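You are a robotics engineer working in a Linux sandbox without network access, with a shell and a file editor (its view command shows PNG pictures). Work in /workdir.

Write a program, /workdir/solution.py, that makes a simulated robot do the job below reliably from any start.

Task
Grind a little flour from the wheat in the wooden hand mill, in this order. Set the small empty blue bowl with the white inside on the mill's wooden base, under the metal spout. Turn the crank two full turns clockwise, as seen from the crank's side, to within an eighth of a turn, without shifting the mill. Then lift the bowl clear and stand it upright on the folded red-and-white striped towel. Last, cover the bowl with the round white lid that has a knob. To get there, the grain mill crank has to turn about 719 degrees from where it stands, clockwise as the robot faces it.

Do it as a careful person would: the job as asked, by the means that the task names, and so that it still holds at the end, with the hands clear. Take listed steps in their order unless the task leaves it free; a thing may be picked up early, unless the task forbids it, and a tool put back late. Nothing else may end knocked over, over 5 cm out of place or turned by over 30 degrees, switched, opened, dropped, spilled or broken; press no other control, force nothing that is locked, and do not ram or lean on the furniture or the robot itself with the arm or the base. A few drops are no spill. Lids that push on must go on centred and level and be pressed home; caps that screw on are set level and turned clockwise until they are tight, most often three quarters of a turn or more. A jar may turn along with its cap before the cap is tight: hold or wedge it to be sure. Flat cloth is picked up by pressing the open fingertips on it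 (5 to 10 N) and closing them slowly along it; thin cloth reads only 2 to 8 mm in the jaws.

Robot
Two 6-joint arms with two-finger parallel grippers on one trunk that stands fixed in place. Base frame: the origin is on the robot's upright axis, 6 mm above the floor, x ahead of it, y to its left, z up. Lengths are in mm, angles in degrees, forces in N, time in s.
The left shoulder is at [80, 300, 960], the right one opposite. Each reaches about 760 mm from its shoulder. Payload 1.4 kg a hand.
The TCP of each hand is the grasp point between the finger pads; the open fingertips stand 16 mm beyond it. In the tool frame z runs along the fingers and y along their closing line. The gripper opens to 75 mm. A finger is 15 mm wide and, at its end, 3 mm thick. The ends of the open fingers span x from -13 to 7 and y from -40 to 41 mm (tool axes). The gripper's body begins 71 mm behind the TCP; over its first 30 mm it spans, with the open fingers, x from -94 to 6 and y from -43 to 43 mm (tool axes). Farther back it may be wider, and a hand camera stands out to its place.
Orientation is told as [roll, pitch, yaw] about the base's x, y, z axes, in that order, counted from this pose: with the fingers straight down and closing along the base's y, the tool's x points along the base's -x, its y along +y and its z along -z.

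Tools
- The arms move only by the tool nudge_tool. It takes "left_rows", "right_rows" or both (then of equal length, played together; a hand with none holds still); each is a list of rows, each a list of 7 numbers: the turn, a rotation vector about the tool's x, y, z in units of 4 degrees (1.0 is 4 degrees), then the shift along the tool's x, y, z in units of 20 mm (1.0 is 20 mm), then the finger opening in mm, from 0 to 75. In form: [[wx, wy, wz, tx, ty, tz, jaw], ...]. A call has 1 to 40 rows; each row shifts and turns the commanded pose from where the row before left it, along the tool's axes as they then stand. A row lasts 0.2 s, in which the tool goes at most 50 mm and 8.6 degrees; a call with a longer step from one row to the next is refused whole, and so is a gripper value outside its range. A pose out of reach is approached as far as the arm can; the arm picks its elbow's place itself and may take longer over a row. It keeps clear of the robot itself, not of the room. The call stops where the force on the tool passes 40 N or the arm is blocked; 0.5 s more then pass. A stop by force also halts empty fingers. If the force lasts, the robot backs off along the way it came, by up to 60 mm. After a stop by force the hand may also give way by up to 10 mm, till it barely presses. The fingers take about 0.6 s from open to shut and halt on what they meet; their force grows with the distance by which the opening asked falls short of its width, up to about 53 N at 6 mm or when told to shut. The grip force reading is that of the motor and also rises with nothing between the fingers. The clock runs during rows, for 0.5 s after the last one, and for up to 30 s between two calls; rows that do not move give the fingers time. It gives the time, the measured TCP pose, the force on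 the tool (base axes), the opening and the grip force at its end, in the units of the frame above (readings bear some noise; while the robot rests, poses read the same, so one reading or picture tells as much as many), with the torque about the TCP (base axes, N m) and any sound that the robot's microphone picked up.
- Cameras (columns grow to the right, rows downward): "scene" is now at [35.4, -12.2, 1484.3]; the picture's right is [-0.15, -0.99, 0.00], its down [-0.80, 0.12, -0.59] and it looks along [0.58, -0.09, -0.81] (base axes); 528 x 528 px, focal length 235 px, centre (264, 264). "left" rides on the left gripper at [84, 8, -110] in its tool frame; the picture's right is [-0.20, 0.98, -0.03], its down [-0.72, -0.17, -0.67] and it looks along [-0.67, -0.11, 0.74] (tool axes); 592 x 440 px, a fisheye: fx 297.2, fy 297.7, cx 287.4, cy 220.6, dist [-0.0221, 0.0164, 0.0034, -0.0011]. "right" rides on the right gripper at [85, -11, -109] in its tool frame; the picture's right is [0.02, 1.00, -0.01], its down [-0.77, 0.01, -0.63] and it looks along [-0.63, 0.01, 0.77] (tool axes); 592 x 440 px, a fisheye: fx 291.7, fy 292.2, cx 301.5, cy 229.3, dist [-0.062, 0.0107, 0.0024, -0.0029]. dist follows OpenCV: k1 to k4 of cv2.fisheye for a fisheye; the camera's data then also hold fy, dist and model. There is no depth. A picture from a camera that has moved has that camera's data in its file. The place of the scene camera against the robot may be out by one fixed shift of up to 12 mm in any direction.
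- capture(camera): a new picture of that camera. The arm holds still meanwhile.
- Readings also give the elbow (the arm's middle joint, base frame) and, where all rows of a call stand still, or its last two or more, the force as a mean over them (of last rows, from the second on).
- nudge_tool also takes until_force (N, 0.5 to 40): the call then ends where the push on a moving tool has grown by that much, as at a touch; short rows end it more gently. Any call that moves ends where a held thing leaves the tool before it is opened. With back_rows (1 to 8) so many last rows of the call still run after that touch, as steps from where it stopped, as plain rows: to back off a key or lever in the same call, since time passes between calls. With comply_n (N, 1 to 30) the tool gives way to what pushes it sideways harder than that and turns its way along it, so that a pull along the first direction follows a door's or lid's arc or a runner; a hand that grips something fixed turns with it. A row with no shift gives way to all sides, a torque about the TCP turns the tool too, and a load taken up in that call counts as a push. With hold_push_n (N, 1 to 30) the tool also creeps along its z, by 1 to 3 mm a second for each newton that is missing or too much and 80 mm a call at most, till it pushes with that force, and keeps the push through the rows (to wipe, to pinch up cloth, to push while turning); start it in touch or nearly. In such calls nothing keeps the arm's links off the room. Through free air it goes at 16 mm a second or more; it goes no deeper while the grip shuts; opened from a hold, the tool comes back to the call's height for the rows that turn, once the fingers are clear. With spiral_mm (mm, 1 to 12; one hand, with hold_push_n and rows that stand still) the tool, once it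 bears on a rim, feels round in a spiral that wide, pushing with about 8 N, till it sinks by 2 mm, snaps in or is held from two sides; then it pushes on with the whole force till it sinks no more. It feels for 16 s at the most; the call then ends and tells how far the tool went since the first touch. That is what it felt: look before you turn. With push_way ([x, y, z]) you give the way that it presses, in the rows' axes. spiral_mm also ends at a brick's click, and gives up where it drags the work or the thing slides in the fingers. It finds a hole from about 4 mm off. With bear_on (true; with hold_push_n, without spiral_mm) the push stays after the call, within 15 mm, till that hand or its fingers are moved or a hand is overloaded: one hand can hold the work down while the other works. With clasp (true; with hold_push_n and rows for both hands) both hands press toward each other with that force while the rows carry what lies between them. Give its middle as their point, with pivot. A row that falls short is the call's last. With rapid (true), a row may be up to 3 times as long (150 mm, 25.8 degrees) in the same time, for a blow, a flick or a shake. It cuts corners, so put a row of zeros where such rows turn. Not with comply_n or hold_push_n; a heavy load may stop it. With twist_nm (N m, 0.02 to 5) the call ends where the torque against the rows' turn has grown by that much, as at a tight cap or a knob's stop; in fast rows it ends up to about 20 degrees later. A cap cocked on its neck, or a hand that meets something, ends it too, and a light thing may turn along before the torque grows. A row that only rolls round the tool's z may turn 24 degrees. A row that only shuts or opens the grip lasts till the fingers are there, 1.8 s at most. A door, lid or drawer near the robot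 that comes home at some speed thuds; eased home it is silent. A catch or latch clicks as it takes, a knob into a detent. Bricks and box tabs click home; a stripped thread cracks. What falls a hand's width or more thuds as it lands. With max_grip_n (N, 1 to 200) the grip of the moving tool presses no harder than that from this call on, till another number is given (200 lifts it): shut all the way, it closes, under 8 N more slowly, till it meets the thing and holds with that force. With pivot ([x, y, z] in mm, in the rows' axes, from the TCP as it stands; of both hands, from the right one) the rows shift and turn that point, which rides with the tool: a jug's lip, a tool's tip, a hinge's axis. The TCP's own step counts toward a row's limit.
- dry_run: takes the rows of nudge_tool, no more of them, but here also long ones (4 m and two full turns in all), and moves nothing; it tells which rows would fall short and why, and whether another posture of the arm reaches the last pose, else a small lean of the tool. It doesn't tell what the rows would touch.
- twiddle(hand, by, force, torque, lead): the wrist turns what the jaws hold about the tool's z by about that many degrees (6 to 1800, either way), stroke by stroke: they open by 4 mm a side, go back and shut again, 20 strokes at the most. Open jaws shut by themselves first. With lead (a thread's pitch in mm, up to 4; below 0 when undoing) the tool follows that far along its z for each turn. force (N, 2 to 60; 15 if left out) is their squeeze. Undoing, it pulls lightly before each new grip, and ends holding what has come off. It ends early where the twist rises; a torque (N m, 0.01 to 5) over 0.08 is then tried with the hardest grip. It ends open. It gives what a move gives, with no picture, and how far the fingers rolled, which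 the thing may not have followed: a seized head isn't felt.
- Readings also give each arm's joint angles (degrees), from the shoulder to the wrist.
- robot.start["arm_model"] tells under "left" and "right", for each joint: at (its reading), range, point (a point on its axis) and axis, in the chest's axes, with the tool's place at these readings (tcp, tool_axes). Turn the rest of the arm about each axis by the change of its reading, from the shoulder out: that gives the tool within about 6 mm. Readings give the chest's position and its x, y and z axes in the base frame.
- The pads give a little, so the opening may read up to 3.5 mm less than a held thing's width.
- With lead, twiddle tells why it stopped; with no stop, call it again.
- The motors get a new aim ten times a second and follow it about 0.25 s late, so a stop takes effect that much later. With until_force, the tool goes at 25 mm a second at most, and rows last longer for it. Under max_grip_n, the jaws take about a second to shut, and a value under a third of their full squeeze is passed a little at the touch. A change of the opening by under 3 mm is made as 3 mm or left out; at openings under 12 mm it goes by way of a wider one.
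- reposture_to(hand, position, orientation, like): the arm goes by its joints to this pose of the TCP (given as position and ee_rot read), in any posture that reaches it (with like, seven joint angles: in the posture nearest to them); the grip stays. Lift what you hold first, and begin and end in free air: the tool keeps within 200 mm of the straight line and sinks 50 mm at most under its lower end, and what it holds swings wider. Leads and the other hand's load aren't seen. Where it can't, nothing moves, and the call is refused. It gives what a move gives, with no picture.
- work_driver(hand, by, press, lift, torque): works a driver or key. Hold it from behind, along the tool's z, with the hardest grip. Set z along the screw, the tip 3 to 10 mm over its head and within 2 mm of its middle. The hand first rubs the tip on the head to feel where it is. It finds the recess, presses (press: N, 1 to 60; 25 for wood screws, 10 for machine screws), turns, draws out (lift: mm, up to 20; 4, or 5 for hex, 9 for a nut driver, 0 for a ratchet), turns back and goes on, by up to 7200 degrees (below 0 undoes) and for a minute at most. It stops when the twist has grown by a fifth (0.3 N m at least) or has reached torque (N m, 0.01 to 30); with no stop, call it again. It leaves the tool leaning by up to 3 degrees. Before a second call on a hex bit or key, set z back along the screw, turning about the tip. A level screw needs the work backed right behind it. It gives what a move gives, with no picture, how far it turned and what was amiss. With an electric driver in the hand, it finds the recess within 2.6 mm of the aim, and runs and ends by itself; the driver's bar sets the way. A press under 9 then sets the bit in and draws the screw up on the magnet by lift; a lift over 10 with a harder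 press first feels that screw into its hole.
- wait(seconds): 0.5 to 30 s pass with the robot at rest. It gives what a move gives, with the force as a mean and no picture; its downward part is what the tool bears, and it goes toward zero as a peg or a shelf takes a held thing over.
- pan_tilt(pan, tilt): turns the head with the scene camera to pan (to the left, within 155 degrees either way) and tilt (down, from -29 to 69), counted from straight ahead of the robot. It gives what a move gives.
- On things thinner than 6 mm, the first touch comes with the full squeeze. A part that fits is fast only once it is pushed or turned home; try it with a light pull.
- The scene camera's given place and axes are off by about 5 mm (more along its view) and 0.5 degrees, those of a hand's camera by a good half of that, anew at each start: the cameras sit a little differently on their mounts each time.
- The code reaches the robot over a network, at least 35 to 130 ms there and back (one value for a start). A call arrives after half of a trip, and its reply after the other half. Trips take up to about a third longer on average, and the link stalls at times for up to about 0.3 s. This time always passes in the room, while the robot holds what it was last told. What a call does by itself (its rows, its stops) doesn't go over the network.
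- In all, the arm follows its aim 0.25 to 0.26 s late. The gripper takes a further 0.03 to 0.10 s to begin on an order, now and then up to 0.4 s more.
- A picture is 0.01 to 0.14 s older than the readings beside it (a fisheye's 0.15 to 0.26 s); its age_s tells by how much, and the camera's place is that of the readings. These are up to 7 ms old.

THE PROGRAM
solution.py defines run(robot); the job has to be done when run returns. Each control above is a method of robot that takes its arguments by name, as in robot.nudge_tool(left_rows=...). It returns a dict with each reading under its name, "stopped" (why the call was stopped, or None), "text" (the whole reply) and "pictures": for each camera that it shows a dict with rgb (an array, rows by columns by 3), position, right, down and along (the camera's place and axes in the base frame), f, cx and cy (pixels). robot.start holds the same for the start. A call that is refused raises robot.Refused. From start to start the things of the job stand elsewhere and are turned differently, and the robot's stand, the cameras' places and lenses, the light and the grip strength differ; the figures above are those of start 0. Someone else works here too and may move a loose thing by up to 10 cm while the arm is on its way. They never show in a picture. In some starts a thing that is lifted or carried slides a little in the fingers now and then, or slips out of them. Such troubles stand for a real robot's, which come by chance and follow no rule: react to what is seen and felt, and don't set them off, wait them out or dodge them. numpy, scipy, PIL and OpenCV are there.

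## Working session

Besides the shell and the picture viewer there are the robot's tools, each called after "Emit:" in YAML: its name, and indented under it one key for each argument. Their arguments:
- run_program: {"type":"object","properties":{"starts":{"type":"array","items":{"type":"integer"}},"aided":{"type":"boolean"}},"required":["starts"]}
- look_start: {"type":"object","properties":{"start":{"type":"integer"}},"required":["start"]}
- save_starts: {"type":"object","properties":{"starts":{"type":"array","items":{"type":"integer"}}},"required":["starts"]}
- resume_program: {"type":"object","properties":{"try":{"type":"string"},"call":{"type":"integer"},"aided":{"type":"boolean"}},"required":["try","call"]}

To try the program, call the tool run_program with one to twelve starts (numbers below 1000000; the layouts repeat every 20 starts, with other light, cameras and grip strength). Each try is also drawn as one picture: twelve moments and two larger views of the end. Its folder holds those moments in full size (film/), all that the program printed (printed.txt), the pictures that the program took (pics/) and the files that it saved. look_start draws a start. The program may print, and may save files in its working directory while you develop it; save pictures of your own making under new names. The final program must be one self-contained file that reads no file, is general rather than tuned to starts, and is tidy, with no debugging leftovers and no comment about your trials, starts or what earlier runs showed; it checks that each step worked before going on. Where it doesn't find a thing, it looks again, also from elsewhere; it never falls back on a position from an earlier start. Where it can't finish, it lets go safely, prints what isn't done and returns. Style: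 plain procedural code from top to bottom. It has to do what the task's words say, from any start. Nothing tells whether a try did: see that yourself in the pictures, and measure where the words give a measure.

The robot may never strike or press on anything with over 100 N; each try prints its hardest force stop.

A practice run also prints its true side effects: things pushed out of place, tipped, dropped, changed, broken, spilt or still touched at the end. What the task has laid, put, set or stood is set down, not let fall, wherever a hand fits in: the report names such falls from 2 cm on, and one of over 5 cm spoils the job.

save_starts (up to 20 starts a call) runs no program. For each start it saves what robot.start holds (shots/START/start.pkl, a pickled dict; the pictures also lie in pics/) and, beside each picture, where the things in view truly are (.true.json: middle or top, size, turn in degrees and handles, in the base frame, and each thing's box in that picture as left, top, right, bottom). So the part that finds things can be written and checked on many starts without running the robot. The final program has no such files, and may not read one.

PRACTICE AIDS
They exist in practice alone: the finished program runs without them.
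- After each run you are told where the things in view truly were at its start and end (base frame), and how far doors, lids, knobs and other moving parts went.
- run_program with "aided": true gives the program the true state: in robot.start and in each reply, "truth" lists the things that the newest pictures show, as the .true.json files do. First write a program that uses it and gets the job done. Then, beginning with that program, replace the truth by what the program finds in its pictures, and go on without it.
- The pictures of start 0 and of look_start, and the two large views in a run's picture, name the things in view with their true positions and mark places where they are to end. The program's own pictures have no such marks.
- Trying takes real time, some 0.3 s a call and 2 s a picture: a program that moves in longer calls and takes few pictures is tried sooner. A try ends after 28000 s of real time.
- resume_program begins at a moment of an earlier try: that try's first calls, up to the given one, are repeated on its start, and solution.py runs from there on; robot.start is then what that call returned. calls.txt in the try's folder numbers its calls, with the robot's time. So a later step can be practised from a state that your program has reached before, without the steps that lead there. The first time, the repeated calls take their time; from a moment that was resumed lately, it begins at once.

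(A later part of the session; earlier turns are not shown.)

```bash
cd /workdir && cat src/b_see.py src/b2_find.py
```

```text
# ---------------------------------------------------------------- cameras

def project(view, points):
    """Pixel coordinates of points in the base frame."""
    x, y, z = np.moveaxis((points - view.eye) @ view.axes, -1, 0)
    if view.dist is None:
        gain = 1 / np.maximum(z, 1e-3)
    else:
        off_axis = np.hypot(x, y) + 1e-9
        angle = np.arctan2(off_axis, z)
        gain = angle * np.polyval(view.dist, np.minimum(angle, 1.4) ** 2) / off_axis
    return view.centre + view.focal * np.stack([x * gain, y * gain], axis=-1)


def sample(image, pixels):
    """Values of an image at rows of pixels; zero outside it."""
    return cv2.remap(image, pixels.astype(np.float32), None, cv2.INTER_LINEAR)


def blurred(image, width):
    return cv2.GaussianBlur(image, (0, 0), width)


def view_of(picture, covers=()):
    """A picture's camera, colours and edges; 'clear' is zero where convex covers hide the room."""
    axes = np.column_stack([picture["right"], picture["down"], picture["along"]])
    view = SimpleNamespace(
        eye=np.array(picture["position"], float), axes=Rotation.from_matrix(axes).as_matrix(),
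        focal=np.array([picture["f"], picture.get("fy", picture["f"])]),
        centre=np.array([picture["cx"], picture["cy"]]) - 0.5, dist=None,
        lab=cv2.cvtColor(picture["rgb"].astype(np.float32) / 255, cv2.COLOR_RGB2Lab),
        clear=np.ones(picture["rgb"].shape[:2], np.float32))
    if picture.get("model") == "fisheye":
        view.dist = [*picture["dist"][::-1], 1.0]
        rows, columns = np.indices(view.clear.shape)
        view.clear[np.hypot(columns - view.centre[0], rows - view.centre[1]) > view.focal[0]] = 0
    for corners in covers:
        hull = cv2.convexHull(project(view, corners).clip(-2000, 2000).astype(np.int32))
        cv2.fillConvexPoly(view.clear, hull, 0)
        cv2.polylines(view.clear, [hull], True, 0, 9)
    view.edges = edge_field(view)
    return view


def edge_field(view):
    """For each pixel, an edge's doubled direction, weighted by how it stands out locally."""
    colours = blurred(view.lab * np.float32([1, K.chroma, K.chroma]), K.pre)
    across, down = (cv2.Scharr(colours, -1, *order, scale=1 / 32) for order in ((1, 0), (0, 1)))
    doubled = ((down - 1j * across) ** 2).sum(axis=2)
    strength = np.sqrt(np.abs(doubled)) + 1e-3
    field = view.clear * doubled / strength / (K.own * strength + (1 - K.own) * blurred(strength, 3) + K.c)
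    return np.dstack([field.real, field.imag]).astype(np.float32)


def focus(view, blur):
    """Sets by about how many pixels a line may miss an edge and still agree with it."""
    view.blur = float(blur)
    view.soft_edges = ((blurred(view.edges, blur) - blurred(view.edges, 2 * blur + 4))
                       * K.we * (1 + K.gain * view.blur))
    view.soft_colours = np.dstack([blurred(view.lab, blur), view.clear])


def scene_view(job):
    return view_of(job.robot.capture(camera="scene")["pictures"]["scene"])


def hand_view(job, arm):
    """A view of the hand's camera, without the parts of the picture that the gripper hides."""
    job.reply = job.robot.wait(seconds=0.5)
    picture = job.robot.capture(camera=arm.name)["pictures"][arm.name]
    position, axes = read = read_pose(job, arm)
    half = job.reply[arm.name + "_width"] / 2
    sections = ((17, (-13, 8), (-1, 4)), (-50, (-90, 12), (-1, 29)), (-66, (-90, 12), (-1, 29)))
    finger = np.array([[x, half + y, z] for z, xs, ys in sections for x in xs for y in ys])
    body = list(product((-94, 10), (-70, 0, 70), (-58, -95, -150)))
    view = view_of(picture, [position + part @ axes.T for part in (finger, finger * [1, -1, 1], body)])
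    view.eye, view.axes = compose(tool_pose(job, arm), relative(read, (view.eye, view.axes)))
    return view


# ---------------------------------------------------------------- matching shapes to pictures

def outline(job, name, eye, spacing=6):
    """Short lines (line, end, xyz) that run round a thing's parts where the eye can see their
    outlines, and for each the colour of its part."""
    around = turn("z", np.arange(5, 360, 10))[:, :, 0]
    lines, colours = [], []
    for colour, origin, axes, core, profile in PARTS[name]:
        if colour is None:
            continue
        rings = [around * radius + np.sign(around) * [*core, 0] + height * UP
                 for height, radius in profile]
        rays = point_of(job, name, origin + np.vstack(rings) @ axes.T) - eye
        sight = rays.mean(axis=0)
        right = np.cross(sight, UP)
        plane = rays @ np.transpose([right, np.cross(unit(sight), right)]) / (rays @ sight)[:, None]
        hull = cv2.convexHull(plane.astype(np.float32), returnPoints=False)
        corners = rays[np.append(hull, hull[0])]
        way = length(sight) * np.append(0, length(np.diff(unit(corners), axis=0)).cumsum())
        steps = np.linspace(0, way[-1], int(way[-1] / spacing) + 6)
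        loop = eye + np.column_stack([np.interp(steps, way, column) for column in corners.T])
        lines += zip(loop[:-1], loop[1:])
        colours += [colour] * (len(loop) - 1)
    lines = np.array(lines)
    between = lines[:, 0] + np.linspace(0.05, 1, 50)[:, None, None] ** 2 * (eye - lines[:, 0])
    in_sight = distance_to(job, job.things, between).min(axis=0) > -0.7
    return lines[in_sight], np.array(colours)[in_sight]


def agreement(view, lines, colours):
    """How well each of the lines (trial, line, end, xyz) lies on an edge of its colour."""
    ends = project(view, lines)
    middle = (ends[:, :, 0] + ends[:, :, 1]) / 2
    x, y = np.moveaxis(unit(ends[:, :, 1] - ends[:, :, 0]), -1, 0)
    edge = sample(view.soft_edges, middle)
    inward = (K.off * view.blur + 0.5) * np.stack([-y, x], axis=-1)
    inside, outside = (sample(view.soft_colours, middle + way) for way in (inward, -inward))
    contrast = np.einsum("tlc,lc->tl", (inside - outside)[..., :3], colours)
    return (edge[..., 0] * (x * x - y * y) + edge[..., 1] * 2 * x * y
            + inside[..., 3] * outside[..., 3] * contrast / np.hypot(K.sat, contrast))


def displaced(points, pivot, moves):
    """The points after each of the moves: a shift, and a rotation vector about the pivot."""
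    turned = (points - pivot).reshape(-1, 3) @ rotation(-moves[:, 3:])
    return (turned + pivot + moves[:, None, :3]).reshape(len(moves), *points.shape)


def fit(job, view, names, shifts, turns=(0, 0, 0), about=None):
    """Moves the named things together to where their outlines lie on the picture's edges.

    They may be off by about shifts along the base's axes, and by turns about the axes of the
    pose 'about' or of the first of them. Gives the mean agreement of the outlines in the picture.
    """
    pivot, frame = about or job.things[names[0]]
    freedom = block_diag(np.diag(shifts), np.diag(turns) @ frame.T)
    doubt = np.hypot(max(shifts), 1.5 * max(turns)) / length(job.things[names[0]][0] - view.eye)
    rounds = [(K.first, np.inf)]
    moved = np.zeros(6)
    for blur in np.geomspace(np.clip(K.coarse * doubt * view.focal[0], 1.5, K.top), K.fine, K.levels):
        lines, colours = map(np.concatenate, zip(*[outline(job, name, view.eye) for name in names]))
        if len(lines) == 0:
            return 0.0
        ends = project(view, lines)
        shown = sample(view.clear, ends).min(axis=1)
        across = unit(ends[:, 1] - ends[:, 0])[:, ::-1] * [1, -1] * shown[:, None]
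        nudged = project(view, displaced(lines[:, 0], pivot, freedom / 10))
        slopes = 10 * ((nudged - ends[:, 0]) * across).sum(axis=2) / blur
        stiffness = slopes @ slopes.T / (shown.sum() + 1)
        focus(view, blur)
        best = np.zeros(6)
        for count, reach in rounds + K.rounds:
            wide = np.isinf(reach)
            scatter = np.linalg.inv(stiffness / reach ** 2 + (1 if wide else K.reg) * np.eye(6))
            trials = job.random.multivariate_normal(best, scatter, count) * freedom.any(axis=1)
            trials[0] = best
            scores = agreement(view, displaced(lines, pivot, trials @ freedom), colours).sum(axis=1)
            order = np.argsort(K.prior * length(moved + trials) ** 2 - scores)
            best = trials[order[:1 if wide else K.elite]].mean(axis=0)
        rounds = []
        moved += best
        way, spin = np.split(best @ freedom, 2)
        for name in names:
            position, axes = job.things[name]
            job.things[name] = compose((pivot + way, rotation(spin)), (position - pivot, axes))
    return scores.max() / max(shown.sum(), 30)


# ---------------------------------------------------------------- finding things

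# A disc (centre, radius) on top of each thing, by whose colours it is told from the others.
PATCH = {"mill": ((0, -105, 262), 45), "towel": ((0, 0, 14), 55),
         "bowl": ((0, 0, 49), 45), "lid": ((0, 0, 13), 55)}


def looks_right(job, view, name, moves=np.zeros((1, 6)), leeway=1.0):
    """Whether a thing's top has its colours in the picture, after each of the moves."""
    centre, radius = PATCH[name]
    spiral = turn("z", 137.5 * np.arange(60))[:, :, 0] * np.sqrt(np.arange(60) / 60)[:, None]
    spots = point_of(job, name, centre + radius / leeway * spiral)
    colours = sample(view.lab, project(view, displaced(spots, job.things[name][0], moves)))
    (light, red, yellow), spread = colours.mean(axis=1).T, colours.std(axis=1).T
    if name == "mill":
        return (yellow > 5) & (red > -5)
    if name == "towel":
        return (red > 10) & (yellow < 1.4 * red) & (spread[0] > 8) & (spread[1] > 5)
    white = (light > 50) & (np.hypot(red, yellow) < 16) & (spread[2] < 6 * leeway)
    return white & (spread[0] > 4) if name == "lid" else white


def search(job, view, name, heights):
    """The likeliest poses of a thing anywhere on the counter, with its foot at one of the heights."""
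    headings = {"mill": range(-30, 61, 15), "towel": range(-90, 90, 15)}.get(name, [0])
    far, bearing = np.transpose(list(product(range(330, 1100, 14), np.arange(-90, 70, 1.2))))
    swings = turn("z", bearing)
    focus(view, 3)
    hits = []
    for height, heading in product(heights, headings):
        below_eye = view.eye * FLAT + height * UP
        job.things[name] = ahead, axes = below_eye + [650, 0, 0], turn("z", heading)
        moves = np.hstack([below_eye + far[:, None] * swings[:, :, 0] - ahead, bearing[:, None] * UP])
        moves = moves[looks_right(job, view, name, moves, 1.3)]
        if len(moves):
            lines, colours = outline(SimpleNamespace(things={name: (ahead, axes)}, scale=job.scale),
                                     name, view.eye, 14)
            scores = agreement(view, displaced(lines, ahead, moves), colours).mean(axis=1)
            hits += [(scores[k], ahead + moves[k, :3], turn("z", heading + moves[k, 5]))
                     for k in np.argsort(-scores)[:80]]
    hits.sort(key=lambda hit: -hit[0])
    poses = []
    while hits and len(poses) < 5:
        poses.append(hits[0][1:])
        hits = [hit for hit in hits if length(hit[1] - poses[-1][0]) > 40]
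    return poses


def rest(job, view, name):
    """Slides a thing along its line of sight until it stands on whatever lies beneath it."""
    position, axes = job.things[name]
    supports = {"bowl": ["mill", "towel"], "lid": ["bowl", "mill", "towel"]}.get(name, [])
    for support in [*filter(job.things.get, supports), None]:
        height = job.counter if support is None else point_of(job, support, TOP[support] * UP)[2]
        foot = view.eye + (position - view.eye) * (height - view.eye[2]) / (position - view.eye)[2]
        if support is None or distance_to(job, [support], foot - 8 * UP) < 0:
            job.things[name] = foot, axes
            return


def best_of(job, view, name, poses):
    """Fits a thing from each of the poses and keeps the best. Gives its agreement."""
    turns = (0, 0, 6 if name in ("mill", "towel") else 0)
    results = [(0.0, job.things.get(name))]
    for job.things[name] in poses:
        quality = fit(job, view, [name], (10, 10, 12 if job.counter is None else 4), turns)
        if job.counter is not None:
            rest(job, view, name)
            quality = fit(job, view, [name], (3, 3, 0), turns)
        results.append((quality, job.things[name]))
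    quality, job.things[name] = max(results, key=lambda result: result[0])
    return quality


def find(job, view, name):
    """Finds a thing in a scene picture, where it is expected or else anywhere."""
    enough = 0.5 if name == "mill" else 0.8
    known = dict(job.things)
    heights = job.counter + np.array([0, 60] if name == "lid" else [0])
    if name in known and best_of(job, view, name, [known[name]]) > enough:
        return True
    if best_of(job, view, name, search(job, view, name, heights)) > enough:
        return True
    job.things = known
    return False


def measure_workplace(job, view):
    """Finds the mill at first sight, and by its apparent size the scale and the counter's height."""
    above_floor = view.eye[2] - FLOOR
    heights = view.eye[2] + COUNTER_HEIGHT - above_floor / np.linspace(0.92, 1.08, 6)
    if best_of(job, view, "mill", search(job, view, "mill", heights)) < 0.5:
        job.things = {}
        return
    position, axes = job.things["mill"]
    job.scale = above_floor / (COUNTER_HEIGHT + view.eye[2] - position[2])
    job.things["mill"] = view.eye + job.scale * (position - view.eye), axes
    job.counter = job.things["mill"][0][2]


def see_crank(job, view, doubt):
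    """Measures the crank's angle, which may be off by about doubt. Gives the agreement."""
    set_crank(job, job.crank)
    quality = fit(job, view, ["crank"], (1, 1, 1), (doubt, 0, 0))
    set_crank(job, crank_angle(job, point_of(job, "crank", [0, -CRANK_RADIUS, 0])))
    return quality


K = SimpleNamespace(chroma=1.5, pre=0.7, own=0.3, c=1.5, coarse=0.35, top=14, fine=0.9, levels=5, rounds=[(70, .6), (70, .4), (70, .25)], first=1500, prior=1.0, elite=6, reg=3, dog=1.0, gain=0.4, off=1.2, we=0.7, sat=1.5)
```

```bash
cd /workdir && cat src/c_move.py
```

```text
# ---------------------------------------------------------------- keeping clear

def arm_balls(job, hand, joints, jaw):
    """Centres (posture, ball, xyz) and radii of balls that cover the arm, hand and load."""
    position, axes, (shoulder, elbow, wrist, hand_root) = forward(hand, joints)
    finger = FINGER_BALLS + [0, jaw / 2, 0, 0]
    balls = np.vstack([finger, finger * [1, -1, 1, 1], BODY_BALLS, [*job.lens[hand], 17]])
    motor = hand_root - 60 * (axes @ turn("z", -np.atleast_2d(joints)[:, 5]))[:, :, 0]
    links = [(shoulder + 2 * elbow) / 3, elbow, (2 * elbow + wrist) / 3, (elbow + 2 * wrist) / 3,
             wrist, motor]
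    if jaw == 0:
        balls = np.vstack([balls, job.load])
    on_hand = position[:, None] + balls[:, :3] @ (axes @ job.skew[hand]).transpose(0, 2, 1)
    centres = np.concatenate([on_hand, np.stack(links, axis=1)], axis=1)
    return centres, np.append(balls[:, 3], [42.0] * len(links))


def clearance(job, hand, joints, jaw, leave_out=None):
    """The least gap between the arm and the counter or the things on it, for each posture."""
    centres, radii = arm_balls(job, hand, joints, jaw)
    gap = distance_to(job, [name for name in job.things if name != leave_out], centres)
    return (np.minimum(gap, centres[..., 2] - job.counter) - radii).min(axis=1)


def awkwardness(job, hand, positions, axes, jaw, leave_out):
    """A cost for each tool pose; 1000 or more where it is out of reach or in collision."""
    joints = inverse(hand, positions, axes)
    room = slack(joints)
    gap = clearance(job, hand, joints, jaw, leave_out)
    return (1000.0 * ((room < 0) | (gap < 0)) + 0.02 * np.maximum(25 - room, 0) ** 2
            + 0.08 * np.maximum(14 - gap, 0) ** 2 + (joints[:, 4:] ** 2).sum(axis=1) / 1500)


# ---------------------------------------------------------------- moving

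def tool_pose(job, hand):
    """The pose of a hand as its motors read it."""
    axes = Rotation.from_euler("xyz", job.reply[hand + "_ee_rot"], degrees=True).as_matrix()
    return np.array(job.reply[hand + "_position"], float), axes @ FINGERS_DOWN


def play(job, hand, positions, axes, **options):
    """Sends a hand through poses, one to a row. False if the robot stopped on the way."""
    start, start_axes = tool_pose(job, hand)
    positions, axes = np.vstack([start, positions]), np.concatenate([[start_axes], axes])
    turns = rotation_vector(axes[:-1].transpose(0, 2, 1) @ axes[1:])
    shifts = np.einsum("nji,nj->ni", axes[:-1], np.diff(positions, axis=0))
    rows = np.column_stack([turns / 4, shifts / 20, np.full(len(turns), job.jaw[hand])]).tolist()
    for first in range(0, len(rows), 40):
        job.reply = job.robot.nudge_tool(**{hand + "_rows": rows[first:first + 40]}, **options)
        if job.reply["stopped"]:
            print("The", hand, "arm stopped:", job.reply["stopped"])
            return False
    return True


def glide(job, hand, position, axes=None, step=12.0):
    """Moves a hand along a straight line, by at most step in a row."""
    start, start_axes = tool_pose(job, hand)
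    swing = np.zeros(3) if axes is None else rotation_vector(start_axes.T @ axes)
    count = int(max(length(position - start) / step, length(swing) / 6)) + 1
    part = np.arange(1, count + 1)[:, None] / count
    return play(job, hand, start + part * (position - start), start_axes @ rotation(part * swing))


def shift(job, hand, way, step=12.0):
    return glide(job, hand, tool_pose(job, hand)[0] + way, step=step)


def trim(job, hand, position):
    """Makes up for the way by which friction leaves the hand short of a position."""
    for _ in range(2):
        short = position - tool_pose(job, hand)[0]
        if 1.5 < length(short) < 15 and not shift(job, hand, short):
            return False
    return length(position - tool_pose(job, hand)[0]) < 15


def set_jaw(job, hand, opening, force=200):
    """Opens or shuts the fingers where the hand stands."""
    job.jaw[hand] = opening
    position, axes = tool_pose(job, hand)
    play(job, hand, [position] * 3, [axes] * 3, max_grip_n=force)


def joint_path(hand, corners):
    """Postures, one to a row, along straight lines in joint space."""
    path = []
    for start, end in zip(corners[:-1], corners[1:]):
        positions, axes, _ = forward(hand, np.linspace(start, end, 9))
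        way = 8 * length(np.diff(positions, axis=0)).max()
        swing = 8 * length(rotation_vector(axes[:-1].transpose(0, 2, 1) @ axes[1:])).max()
        count = int(max(way / 22, swing / 6, np.abs(end - start).max() / 6)) + 1
        path.append(np.linspace(start, end, count + 1)[1:])
    return np.vstack(path)


def travel(job, hand, position, axes):
    """Takes a hand to a pose by a way that keeps clear, and keeps its load level."""
    here, here_axes = tool_pose(job, hand)
    start, end = inverse(hand, [here, position], [here_axes, axes])
    loaded = job.jaw[hand] == 0
    margin = 15 if loaded else 45
    at_ends = np.minimum(clearance(job, hand, [start, end], job.jaw[hand]) - 2, margin)
    ways = []
    for attempt in range(150):
        corners = [start, end]
        if attempt:
            parts = np.array([[job.random.uniform(0, 0.5)], [job.random.uniform(0.5, 1)]])
            via, via_axes, _ = forward(hand, start + parts * (end - start))
            inward = unit((ARM_BASE[hand] - via) * FLAT)
            lift, draw, side = job.random.uniform(0, 15 + attempt, (3, 2, 1))
            via += lift * UP + draw * inward + (side - side.mean()) * np.cross(UP, inward)
            corners[1:1] = list(np.clip(inverse(hand, via, via_axes), JOINT_LOW, JOINT_HIGH))
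        path = joint_path(hand, corners)
        positions, path_axes, _ = forward(hand, path)
        from_ends = length(positions[:, None] - [here, position])
        needed = np.minimum((at_ends + 0.15 * from_ends).min(axis=1), margin)
        lack = max((needed - clearance(job, hand, path, job.jaw[hand])).max(), 0)
        if loaded:
            lean = lean_of(path_axes @ here_axes.T)
            lack += max(lean.max() - lean[-1] - 8, 0)
        ways.append((len(path) + 4 * lack, positions, path_axes))
        if lack == 0:
            break
    return play(job, hand, *min(ways, key=lambda way: way[0])[1:])


def raise_hands(job):
    """Lifts both hands from beside the counter to above its height, close to the robot."""
    for hand, base in ARM_BASE.items():
        outward = unit((tool_pose(job, hand)[0] - base) * FLAT)
        glide(job, hand, base + 215 * outward + 75 * UP, step=25)


def park(job, hand, sights, rank=0):
    """Folds an arm up where it hides least of the given points from the scene camera."""
    postures = np.array([[swing, *fold, 0, 0] for swing in range(-45, 46, 15)
                         for fold in ((-45, 120, 60), (-60, 135, 25), (-68, 150, 0))], float)
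    centres, radii = arm_balls(job, hand, postures, 75)
    offsets = centres - job.eye
    angles = np.arccos(np.clip(unit(offsets) @ unit(np.asarray(sights) - job.eye).T, -1, 1))
    free = np.degrees(angles.min(axis=2) - radii / length(offsets)).min(axis=1)
    inward = -np.sign(ARM_BASE[hand][1]) * postures[:, 0]
    merit = (np.minimum(free, 16) - 0.03 * np.abs(inward + 15)
             - np.maximum(50 - clearance(job, hand, postures, 75), 0))
    posture = postures[np.argsort(-merit)[rank]]
    if np.abs(posture - inverse(hand, *tool_pose(job, hand))[0]).max() > 5:
        positions, axes, _ = forward(hand, posture)
        travel(job, hand, positions[0], axes[0])
```

```bash
cd /workdir && cat src/d_steps.py; cat dev/stub.py; cat dev/lib.py
```

```text
# ---------------------------------------------------------------- picking up and setting down

OPENING = {"bowl": 42.0, "lid": 66.0, "crank": 64.0}
SQUEEZE = {"bowl": 35.0, "lid": 35.0, "crank": 12.0}
GRIP_WIDTH = {"bowl": (1.2, 12.0), "lid": (20.0, 40.0), "crank": (17.0, 37.0)}
LOOK_HEIGHT = 65.0
TIPS = (0, 3, 6, 9, 12, 15)


def holds(job, hand, name):
    low, high = GRIP_WIDTH[name]
    return job.jaw[hand] == 0 and low < job.reply[hand + "_width"] < high


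def grasps(job, name):
    """Tool poses in a thing's own frame that hold it, each with a cost."""
    found = []
    for tilt in range(25, 74, 4):
        axes = turn("y", -tilt) @ FINGERS_DOWN
        cost = ((tilt - 38) / 15) ** 2
        if name == "lid":
            found.append((cost, (job.scale * 35 * UP - axes @ [-4, 0, 2], axes)))
            continue
        for side in (1, -1):
            wall = np.array([0, side * 53.0, TOP["bowl"]]) * job.scale - 10 * UP
            found.append((cost, (wall, turn("x", -side * 13) @ axes)))
    return found


def reach_for(job, hand, name, grasp, pose, hover=0, tips=(0,), near=None):
    """The best (cost, tool pose) that has a round thing at a pose with the given grasp.

    The thing may be turned about its own axis, and tipped by tips where reach demands it.
    The tool must also be able to rise and to stand off by hover; near favours an orientation.
    """
    spin, tip = (grid.ravel() for grid in np.meshgrid(np.arange(0, 360, 4), tips))
    heading = np.degrees(np.arctan2(grasp[1][1, 2], grasp[1][0, 2]))
    frames = pose[1] @ turn("z", spin) @ turn("y", -tip) @ turn("z", -heading)
    positions = pose[0] + frames @ grasp[0]
    axes = frames @ grasp[1] @ job.skew[hand].T
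    cost = np.full(len(spin), 3000.0)
    able = slack(inverse(hand, positions, axes)) > 0
    if able.any():
        cost[able] = 0.3 * tip[able] + 0.05 * tip[able] ** 2 + np.max(
            [awkwardness(job, hand, positions[able] + offset, axes[able], OPENING[name], name)
             for offset in (0, hover, LOOK_HEIGHT * UP)], axis=0)
    if near is not None:
        cost += 0.25 * length(rotation_vector(near.T @ axes))
    best = np.argmin(cost)
    return cost[best], (positions[best], axes[best])


def place_on(job, support):
    """The pose in which a load stands on a support, and the way from there to where it waits."""
    spot, hover = {"mill": ([0, 0], [-10, 25, 22]), "towel": (job.towel_spot, [0, 0, 28]),
                   "bowl": ([0, 0], [0, 0, 30])}[support]
    position = point_of(job, support, [*spot, TOP[support]])
    return (position, STANDING), job.things[support][1] @ hover


def plan_transfer(job, name, place, hover):
    """The (cost, hand, grasp) that best suits both picking a thing up and setting it down."""
    plans = []
    for hand in ARM_BASE:
        for cost, grasp in grasps(job, name):
            cost += reach_for(job, hand, name, grasp, place, hover, TIPS)[0]
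            if cost < 2000:
                cost += reach_for(job, hand, name, grasp, job.things[name])[0]
            plans.append((cost, hand, grasp))
    return min(plans, key=lambda plan: plan[0])


def choose_towel_spot(job):
    """The spot nearest to the towel's middle that both the bowl and the lid can be brought to."""
    middle, axes = job.things["towel"]
    ways = [unit((base - middle) * FLAT) @ axes for base in ARM_BASE.values()]
    spots = [np.zeros(2)] + [far * way[:2] for far in (14, 28) for way in [*ways, unit(sum(ways))]]
    costs = []
    for job.towel_spot in spots:
        place, hover = place_on(job, "towel")
        rim = place[0] + job.scale * TOP["bowl"] * UP, place[1]
        costs.append(length(job.towel_spot) ** 2 / 100 + plan_transfer(job, "bowl", place, hover)[0]
                     + plan_transfer(job, "lid", rim, hover)[0])
        if costs[0] < 4:
            break
    job.towel_spot = spots[np.argmin(costs)]


def note_load(job, name, grasp):
    """Notes balls in the tool frame that cover the held thing."""
    around = turn("z", np.arange(0, 360, 30))[:, :, 0]
    profile = PARTS[name][0][-1]
    points = np.vstack([around * (radius - 5) + (height + 5) * UP for height, radius in profile[::2]])
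    job.load = np.column_stack([(job.scale * points - grasp[0]) @ grasp[1], np.full(len(points), 5)])


def look_with_load(job, hand, name, grasp, support):
    """The grasp as it really is, by the held thing's pose in the view; None if it isn't there."""
    view = hand_view(job, hand)
    position, axes = tool_pose(job, hand)
    axes = axes @ job.skew[hand]
    frame = axes @ grasp[1].T
    job.things[name] = position - frame @ grasp[0], frame
    seen = look_at(job, view, support, held=name)
    origin, frame = job.things.pop(name)
    return ((position - origin) @ frame, frame.T @ axes) if seen else None


def pick_up(job, hand, name, grasp):
    """Looks closely at a thing, grips it and lifts it a little."""
    job.jaw[hand] = OPENING[name]
    position, axes = reach_for(job, hand, name, grasp, job.things[name])[1]
    for _ in range(3):
        if not (travel(job, hand, position + LOOK_HEIGHT * UP, axes)
                and look_at(job, hand_view(job, hand), name)):
            return False
        cost, (position, axes) = reach_for(job, hand, name, grasp, job.things[name], near=axes)
        if cost >= 2000:
            return False
        if length(position + LOOK_HEIGHT * UP - tool_pose(job, hand)[0]) < 20:
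            break
    if not (glide(job, hand, position + 35 * UP, axes) and glide(job, hand, position, axes, step=8)
            and trim(job, hand, position)):
        return False
    set_jaw(job, hand, 0, SQUEEZE[name])
    print("width", job.reply[hand+"_width"], (tool_pose(job, hand)[0]-position).round(1)) #DBG
    note_load(job, name, grasp)
    return holds(job, hand, name) and shift(job, hand, 22 * UP, step=6) and holds(job, hand, name)


def lower(job, hand, position, axes):
    """Lowers a load that should rest with the tool at about this pose, until it does rest."""
    above = position + 16 * UP
    if not (glide(job, hand, above, axes, step=6) and trim(job, hand, above)):
        return False
    top, asked = tool_pose(job, hand)[0][2], 0
    for way in (16, 4, 4, 4, 4, 4, 4, 4):
        before = tool_pose(job, hand)[0][2]
        if not shift(job, hand, -way * UP, step=4):
            return True
        asked += way
        height = tool_pose(job, hand)[0][2]
        print(" lower", asked, (tool_pose(job, hand)[0]-position).round(1), job.reply[hand+'_wrist_force'][2]) #DBG
        if before - height < 1.8 and asked - (top - height) > 5:
            return shift(job, hand, (asked - (top - height) - 2) * UP)
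    return False


def set_down(job, hand, name, grasp, support):
    """Carries the held thing over its support, looks at both, and lowers it until it rests."""
    place, hover = place_on(job, support)
    position, axes = reach_for(job, hand, name, grasp, place, hover, TIPS)[1]
    for _ in range(3):
        if not travel(job, hand, position + hover, axes):
            return False
        grasp = look_with_load(job, hand, name, grasp, support)
        if grasp is None:
            return False
        note_load(job, name, grasp)
        place, hover = place_on(job, support)
        cost, (position, axes) = reach_for(job, hand, name, grasp, place, hover, TIPS, axes)
        if cost >= 2000:
            return False
        if length(position + hover - tool_pose(job, hand)[0]) < 12:
            break
    return lower(job, hand, position, axes)


def let_go(job, hand, name):
    set_jaw(job, hand, OPENING[name])
    shift(job, hand, LOOK_HEIGHT * UP)


def transfer(job, name, support):
    survey(job, [name, support])
    if support == "towel":
        choose_towel_spot(job)
    cost, hand, grasp = plan_transfer(job, name, *place_on(job, support))
    print(name, support, hand, round(cost,1), round(180-lean_of(grasp[1])), job.towel_spot.round()) #DBG
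    done = pick_up(job, hand, name, grasp)
    if done:
        del job.things[name]
        done = set_down(job, hand, name, grasp, support)
        job.things[name] = place_on(job, support)[0]
    let_go(job, hand, name)
    if done: look_at(job, hand_view(job, hand), name) #DBG
    return done


def stroke_poses(job, hand, style, start, end):
    """Tool poses that hold the crank's handle and roll with it from one angle to another."""
    tilt, roll = style
    angles = np.linspace(start, end, int(abs(end - start) / 5) + 2)
    frames = job.things["mill"][1] @ turn("x", angles)
    axes = frames @ turn("x", roll - (start + end) / 2) @ turn("y", -tilt) @ FINGERS_DOWN
    handles = job.things["crank"][0] - CRANK_RADIUS * job.scale * frames[:, :, 1]
    return handles - axes @ HANDLE_IN_HAND, axes @ job.skew[hand].T


HANDLE_IN_HAND = np.array([-8.0, 0.0, -2.0])


def plan_crank(job):
    plans = []
    back = -55 * job.things["mill"][1][:, 0]
    for hand in ARM_BASE:
        for style in [(tilt, roll) for tilt in range(45, 81, 5) for roll in range(-30, 31, 15)]:
            strokes = [stroke_poses(job, hand, style, job.crank + a, job.crank + a + 90) for a in range(0, 360, 90)]
            positions, axes = (np.concatenate(part) for part in zip(*strokes))
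            cost = awkwardness(job, hand, np.vstack([positions, positions[[0,-1]]+back]), np.concatenate([axes,axes[[0,-1]]]), 60, "crank").max()
            plans.append((cost + ((style[0]-62)/10)**2, hand, style))
    return min(plans, key=lambda plan: plan[0])


def face_mill(job, hand):
    """Looks at the mill and its crank from a little above and in front of the axle."""
    spots = [point_of(job, "mill", [x, -150, 215]) for x in (-190, -160)]
    turns = [job.things["mill"][1] @ turn("z", side) @ turn("y", -tilt) @ FINGERS_DOWN for tilt in (40, 30, 50) for side in (0, 15, -15)]
    positions, axes = (np.array(part) for part in zip(*[(spot, axes) for spot in spots for axes in turns]))
    best = np.argmin(awkwardness(job, hand, positions, axes, 75, None) + 0.3 * np.arange(len(axes)))
    job.jaw[hand] = 75
    return travel(job, hand, positions[best], axes[best]) and look_at(job, hand_view(job, hand), "crank")


def grind(job):
    survey(job, ["mill", "bowl"])
    cost, hand, style = plan_crank(job)
    print('crank',round(cost,1),hand,style)
    back = -55 * job.things["mill"][1][:, 0]
    face_mill(job, hand)
    goal = job.crank + 720
    job.jaw[hand] = OPENING["crank"]
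    positions, axes = stroke_poses(job, hand, style, job.crank, job.crank + 90)
    travel(job, hand, positions[0] + back, axes[0])
    for end in goal - np.arange(630, -1, -90):
        positions, axes = stroke_poses(job, hand, style, job.crank, end)
        glide(job, hand, positions[0], axes[0])
        felt = job.crank
        look_at(job, hand_view(job, hand), "crank")
        positions, axes = stroke_poses(job, hand, style, job.crank, end)
        trim(job, hand, positions[0])
        set_jaw(job, hand, 0, 12); w = job.reply[hand+'_width']
        play(job, hand, positions[1:] + tool_pose(job, hand)[0] - positions[0], axes[1:] @ axes[0].T @ tool_pose(job, hand)[1])
        print('stroke', round(felt), round(job.crank), w, job.reply[hand+'_width'], (tool_pose(job, hand)[0]-positions[-1]).round(1), job.reply[hand+'_wrist_force'], 'short' in job.reply['text'] and job.reply['text'][:200])
        position, axes = tool_pose(job, hand)
        set_crank(job, end)
        set_crank(job, crank_angle(job, position + axes @ HANDLE_IN_HAND))
        set_jaw(job, hand, OPENING["crank"], 12)
    shift(job, hand, back)
    face_mill(job, hand)


def survey(job, names):
    sights = [pose[0] for pose in job.things.values()] or job.sights
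    for hand in sorted(ARM_BASE, key=lambda hand: -length(tool_pose(job, hand)[0] - ARM_BASE[hand])):
        park(job, hand, sights)
    find_all(job, scene_view(job))


def run(robot):
    job = SimpleNamespace(robot=robot, reply=robot.start, random=np.random.default_rng(0),
                          things={}, crank=0.0, towel_spot=np.zeros(2), scale=1.0, counter=900,
                          jaw={}, skew={}, lens={}, load=np.zeros((0, 4)))
    for hand in ARM_BASE:
        position, axes = tool_pose(job, hand)
        job.lens[hand] = (robot.start["pictures"][hand]["position"] - position) @ axes
        job.jaw[hand], job.skew[hand] = 75.0, np.eye(3)
    view = view_of(robot.start["pictures"]["scene"])
    room = room_axes(straight_edges(view), turn("z", np.arange(90)), 1.0)
    job.room = turn("z", rotation_vector(room)[2])
    job.eye = view.eye
    pan = robot.start["head pan, tilt"][0]
    job.sights = view.eye * FLAT + 900 * UP + 650 * turn("z", pan + np.arange(-20, 31, 10))[:, :, 0]
    raise_hands(job)
    survey(job, [])
    for _ in range(3):
        if transfer(job, "bowl", "mill"): break
    grind(job)
    for _ in range(3):
        if transfer(job, "bowl", "towel"): break
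    for _ in range(3):
        if transfer(job, "lid", "bowl"): break
    survey(job, [])

import pickle
NAMES={'bowl':'prep bowl','lid':'cereal dispenser lid','towel':'folded tea towel','mill':'grain mill'}
LOG=[]; TR={}
def true_pose(job,name):
    t=TR[NAMES[name]]; s=job.scale
    if name=='mill':
        F=turn('z',t['yaw']-180); return t['centre']-F@[0,-60,131]*s,F
    if name=='towel':
        c=np.array(t['corners']); d=c[2]-c[1] if length(c[2]-c[1])>length(c[1]-c[0]) else c[1]-c[0]
        return np.array([*t['centre'][:2],job.counter]),turn('z',np.degrees(np.arctan2(d[1],d[0])))
    return t['centre']-UP*t['size'][2]/2,np.eye(3)
def keep(job,view,name,held):
    v=vars(view).copy(); v['clear']=v['clear'].astype(np.uint8)
    LOG.append(dict(view=v,name=name,held=held,things=dict(job.things),crank=job.crank,scale=job.scale,counter=job.counter,truth=dict(TR),reply={k:v for k,v in job.reply.items() if k not in('pictures','truth','text')},skew=dict(job.skew),lens=job.lens,jaw=dict(job.jaw)))
def find_all(job,view):
    job.scale=TR['grain mill']['size'][2]/262; job.counter=TR['grain mill']['foot_top_z'][0]
    for n in NAMES:
        if NAMES[n] in TR: job.things[n]=true_pose(job,n)
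    set_crank(job,TR['grain mill crank']['now'])
    keep(job,view,'scene',None)
def look_at(job,view,name,held=None):
    keep(job,view,name,held)
    for n in [name,held]:
        if n in NAMES:
            p=true_pose(job,n); t=TR[NAMES[n]]
            print(' see',n,(p[0]-job.things[n][0]).round(1),t.get('tilt'))
            if n!=held: job.things[n]=p
    job.things['mill']=true_pose(job,'mill'); set_crank(job,TR['grain mill crank']['now'])
    return True
_run=run
def run(robot):
    class Spy:
        start=robot.start
        def __getattr__(s,k): return getattr(robot,k)
        def capture(s,**k):
            r=robot.capture(**k); TR.update({t['name']:t for t in r['truth']}); return r
    import io,contextlib,traceback
    buf=io.StringIO()
    try:
        with contextlib.redirect_stdout(buf): _run(Spy())
    finally:
        pickle.dump(LOG,open('log.pkl','wb')); open('trace.txt','w').write(buf.getvalue())
import sys,pickle,glob,time; sys.path.insert(0,'dev')
exec(''.join(open(f'src/{f}.py').read() for f in('a_head','b_see','b2_find','c_move','d_steps')))
np.set_printoptions(precision=1,suppress=True,linewidth=200)
NAMES={'bowl':'prep bowl','lid':'cereal dispenser lid','towel':'folded tea towel','mill':'grain mill'}
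def true_pose(TR,name,s,counter):
    t=TR[NAMES[name]]
    if name=='mill':
        F=turn('z',t['yaw']-180); return t['centre']-F@[0,-60,131]*s,F
    if name=='towel':
        c=np.array(t['corners']); d=c[2]-c[1] if length(c[2]-c[1])>length(c[1]-c[0]) else c[1]-c[0]
        return np.array([*t['centre'][:2],counter]),turn('z',(np.degrees(np.arctan2(d[1],d[0]))+120)%180-120)
    return t['centre']-UP*t['size'][2]/2,np.eye(3)
def draw(job,v,text='',k=1,centre=None,size=None):
    im=cv2.resize((255*(cv2.cvtColor(v.lab,cv2.COLOR_Lab2BGR).clip(0,1))**.8).astype(np.uint8),None,fx=k,fy=k,interpolation=cv2.INTER_CUBIC)
    focus(v,.9)
    for name in job.things:
        L,C=outline(job,name,v.eye,5 if v.dist else 9)
        if not len(L): continue
        a=agreement(v,L[None],C)[0]
        for u,g in zip(project(v,L.mean(1)),a):
            if g!=0: cv2.circle(im,tuple((((u+.5)*k-.5)*8).astype(int).tolist()),11 if v.dist else 7,(0,255,0) if g>.25 else (255,0,255),-1,shift=3)
    if centre is not None: im=cv2.getRectSubPix(im,size,tuple(np.round(project(v,centre)*k)+.5))
    if v.dist: im=im[::-1,::-1].copy()
    cv2.putText(im,text,(3,14),0,.5,(0,255,255),1); return im
def sheet(T,cols,sc=1,out='dev/t.png'):
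    T=[cv2.resize(t,T[0].shape[1::-1]) for t in T]
    while len(T)%cols:T.append(T[0]*0)
    cv2.imwrite(out,cv2.resize(np.vstack([np.hstack(T[i:i+cols]) for i in range(0,len(T),cols)]),None,fx=sc,fy=sc,interpolation=cv2.INTER_AREA))
def entry(l,seed=0):
    v=SimpleNamespace(**l['view']); v.clear=v.clear.astype(np.float32); v.lab=cv2.cvtColor(v.rgb.astype(np.float32)/255,cv2.COLOR_RGB2Lab); v.edges=edge_field(v)
    job=SimpleNamespace(things=dict(l['things']),scale=l['scale'],counter=l['counter'],crank=l['crank'],random=np.random.default_rng(seed),reply=l['reply'],skew=l['skew'],lens=l.get('lens'),jaw=l.get('jaw'))
    return job,v
```

View /workdir/start0/pics/000_scene.png

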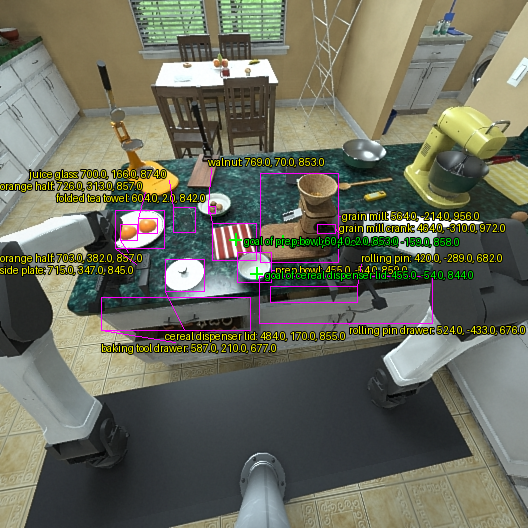

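```bash
cd /workdir && ls runs/007_start0 runs/008_start12 runs/008_start12/pics | head -100; cat dev/s1.py dev/f2.py dev/f3.py; cat runs/008_start12/trace.txt | head -120
```

```text
runs/007_start0:
calls.txt
film
film.png
log.pkl
pics
printed.txt
solution.py

runs/008_start12:
calls.txt
film
film.png
log.pkl
pics
printed.txt
solution.py
trace.txt

runs/008_start12/pics:
000_left.json
000_left.png
000_right.json
000_right.png
000_scene.json
000_scene.png
006_scene.json
006_scene.png
008_scene.json
008_scene.png
012_right.json
012_right.png
023_right.json
023_right.png
037_right.json
037_right.png
040_scene.json
040_scene.png
044_left.json
044_left.png
049_left.json
049_left.png
059_left.json
059_left.png
070_left.json
070_left.png
080_left.json
080_left.png
090_left.json
090_left.png
098_left.json
098_left.png
107_left.json
107_left.png
117_left.json
117_left.png
127_left.json
127_left.png
130_scene.json
130_scene.png
134_left.json
134_left.png
143_left.json
143_left.png
146_left.json
146_left.png
157_left.json
157_left.png
159_scene.json
159_scene.png
162_left.json
162_left.png
172_left.json
172_left.png
175_left.json
175_left.png
180_scene.json
180_scene.png
183_left.json
183_left.png
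193_left.json
193_left.png
199_scene.json
199_scene.png
202_left.json
202_left.png
212_left.json
212_left.png
215_left.json
215_left.png
224_left.json
224_left.png
227_scene.json
227_scene.png
exec(open('dev/lib.py').read())
import geo
T=[]; _b=best_of; Q=[]
def best_of(*a):
    q=_b(*a); Q.append(q); return q
for i in range(20):
    v=view_of(geo.load(f'shots/{i}/pics/000_scene.png')); TR=geo.truth(i); t=time.time()
    job=SimpleNamespace(things={},scale=1.0,counter=None,crank=0,random=np.random.default_rng(0))
    measure_workplace(job,v); s=job.scale; q=see_crank(job,v,90)
    ts=TR['folded tea towel']; ts=max(length(np.diff(ts['corners'],axis=0)))/162.5
    o=f'{i} s {s/ts:.3f} q {Q[-1]:.2f} crank {job.crank:.0f} {q:.2f}'; p,A=job.things['mill']
    if 'grain mill' in TR:
        tp,tA=true_pose(TR,'mill',TR['grain mill']['size'][2]/262,0); o+=f' {(p-tp).round()} yaw {rotation_vector(A@tA.T)[2]:.1f} rel {rotation_vector(tA)[2]-np.degrees(np.arctan2(*(tp-v.eye)[1::-1])):.0f}'
    for name in('towel','bowl','lid'):
        ok=find(job,v,name); o+=f' | {name} {Q[-1]:.2f}'
        if ok and NAMES[name] in TR: o+=f' {(job.things[name][0]-true_pose(TR,name,s,job.counter)[0])[:2].round()}'
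    print(o,round(time.time()-t),flush=True); T.append(draw(job,v,str(i),2,point_of(job,'mill',[0,80,60]),(400,300)))
sheet(T,5)
exec(open('dev/lib.py').read())
for a in sys.argv[1:]: exec('K.'+a)
T=[];D=[]
for run,ids in(('008_start12',[2,3,4,6,7,8,9,10,11,12,13,14,15,17,18,19,20,22,29]),('007_start0',[2,4,6,8,9,10,11,12,13,17,19,31,33,39])):
  L=pickle.load(open(f'runs/{run}/log.pkl','rb'))
  for i in ids:
    l=L[i]; R=[]; Q=[]; H=[]
    for seed in range(4):
        job,v=entry(l,seed); t=time.time(); name,held=l['name'],l['held']
        if run[2]=='7':
            name,held=(L[i+1]['name'],name) if held else (name.replace('mill','crank'),None)
        for n in NAMES:
            if n!=held: job.things[n]=true_pose(l['truth'],n,job.scale,job.counter)
        set_crank(job,l['truth']['grain mill crank']['now'])
        if held:
            p=job.things[held]; q=fit(job,v,[held],[4,4,4,5,5,0]); H.append([q[0]*10,*job.things[held][0]-p[0],lean_of(job.things[held][1])])
        p=job.things[name]; e=job.random.normal(0,9,3)*(seed>0)
        for n in job.things:
            if n!=held: job.things[n]=job.things[n][0]+e,job.things[n][1]
        q=fit(job,v,['mill','crank'] if name in('mill','crank') else [name],[18,18,14,0,0,0]); R.append(job.things[name][0]-p[0]); Q.append(q[0]*10)
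        if seed==0: T.append(draw(job,v,f'{run} {i} {name}'))
    R=np.array(R); m=R[np.argmax(Q)]; hand=min(ARM_BASE,key=lambda h:abs(length(l['reply'][h+'_position']-v.eye)-139))
    print(run,i,name,hand,m,'dev',length(R-m).round(),'q',np.round(Q,1),int(q[1]),np.mean(H,0) if H else '',np.std(H,0).max().round(1) if H else '',rotation_vector(l['skew'][hand]))
    D.append((run,hand,i,m,l['skew'][hand],l['reply']))
pickle.dump(D,open('dev/err.pkl','wb'))
exec(open('dev/lib.py').read())
K.counts=(120,)*4; K.first=2000
T=[];D=pickle.load(open('dev/err.pkl','rb')); Ls={}
for run,hand,i,m,sk,rep in D:
    L=Ls.setdefault(run,None) or pickle.load(open(f'runs/{run}/log.pkl','rb')); Ls[run]=L
    l=L[i]; R=[]
    for seed in range(3):
        job,v=entry(l,seed); held=l['held']
        if run[2]=='7': held=l['name'] if held else None
        for n in NAMES:
            if n!=held: job.things[n]=true_pose(l['truth'],n,job.scale,job.counter)
        set_crank(job,l['truth']['grain mill crank']['now'])
        p=job.things['mill']; names=['mill']+[n for n in job.things if n not in(held,'mill')]
        for n in names: job.things[n]=job.things[n][0]+m,job.things[n][1]
        tcp=np.array(rep[hand+'_position']); PARTS['x']=[(STEEL,(0,0,0),STANDING,(0,0),[(0,.1),(.1,.1)])]; job.things['x']=tcp,np.eye(3)
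        q=fit(job,v,['x']+names,[10,10,10,*[1.5+seed]*3]); ch=job.things['mill'][1]@p[1].T
        true_tcp=p[0]+ch.T@(tcp-job.things['mill'][0]); ax=tool_pose(job,hand)[1]
        R.append((q[0],tcp-true_tcp,rotation_vector(ax.T@ch.T@ax@sk),rotation_vector(ch),draw(job,v,f'{run} {i}')))
    q,d,s,c,im=max(R,key=lambda r:r[0])
    print(run[:3],i,hand,f'{q:.2f}','pos',d,'skew',s,'manh',rotation_vector(sk),'resid',c,np.round(rep[hand+'_joint angles']).astype(int)[[0,1,3,4,5,6]])
    if length(c)>2.5: T.append(im)
sheet(T[:12],4,.75)
bowl mill right 4.2 58 [0. 0.]
 see bowl [0. 0. 0.] 0
width 8.8 [ 0.4 -1.7 -3.3]
 see mill [0. 0. 0.] 0
 see bowl [-13.2   1.2   0.8] 7
 lower 16 [ 0.5 -0.2  7.5] -0.2
 lower 20 [ 0.7 -0.2  4.6] -0.2
 lower 24 [ 1.4 -0.   2.2] 0.3
 lower 28 [2.5 0.7 2.1] 0.4
 see bowl [-14.1   3.7   0.3] 0
crank 4.3 left (75, 0)
stroke 1 1 25.5 25.5 [1.  0.1 3.9] [2.3, -2.5, 1.1] False
stroke 92 94 25.5 25.5 [ 0.5  4.1 -1. ] [-1.8, 5.3, -2.9] False
stroke 180 181 26.0 26.0 [ 5.  12.3  5.7] [-4.1, 9.8, -6.2] False
stroke 261 258 25.2 25.2 [ 1.7  6.6 17.6] [3.2, -5.7, 4.5] False
stroke 346 349 25.5 25.5 [-3.8  0.3 -1.6] [1.4, -0.9, 0.8] False
stroke 450 447 25.2 25.0 [ 4.4  6.  -5.2] [-0.7, 5.8, -2.7] False
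stroke 537 539 26.3 26.0 [ 4.8 13.9  5. ] [-2.2, 6.3, -3.9] False
stroke 620 617 25.2 25.2 [ 2.5  5.  15.6] [3.6, -8.5, 3.6] False
bowl towel left 4.1 66 [-14.  -0.]
 see bowl [0. 0. 0.] 0
width 10.1 [-0.6 -7.7 10.6]
 see towel [4. 9. 0.] None
 see bowl [ -0.2  11.  -16.7] 5
 see towel [0. 0. 0.] None
 see bowl [ 0.7  3.2 -7.4] 11
 lower 16 [ 4.2 -0.7 11.2] 1.1
 lower 20 [ 5.2 -0.6  9.7] 1.1
 see bowl [10.7  8.6 -3.4] 2
lid bowl left 10.7 57 [-14.  -0.]
 see lid [0. 0. 0.] 0
width 30.9 [ 4.8 -0.8  7.5]
 see bowl [ 46. -70.  10.] 44
 see lid [-8.   6.4 -9.3] 1
 see bowl [ 36. -65.  10.] 76
 see lid [-18.5   2.7 -21.2] 8
lid bowl left 1044.8 61 [-14.  -0.]
 see lid [0. 0. 0.] 8
width 30.4 [ 3.4 -1.3 11.7]
 see bowl [ 5. -2. -1.] 5
 see lid [-21.3   6.6 -25.9] 14
lid bowl left 1056.9 73 [-14.  -0.]
 see lid [0. 0. 0.] 3
width 30.7 [-0.1  1.4  7.6]
 see bowl [ 0. -1.  0.] 3
 see lid [ -7.9   5.3 -13.6] 5
 see bowl [0. 1. 0.] 3
 see lid [ -7.4   6.6 -15.4] 8
 lower 16 [-1.9 -0.3 25.2] 5.0
 see lid [-8.   5.   0.2] 2
```

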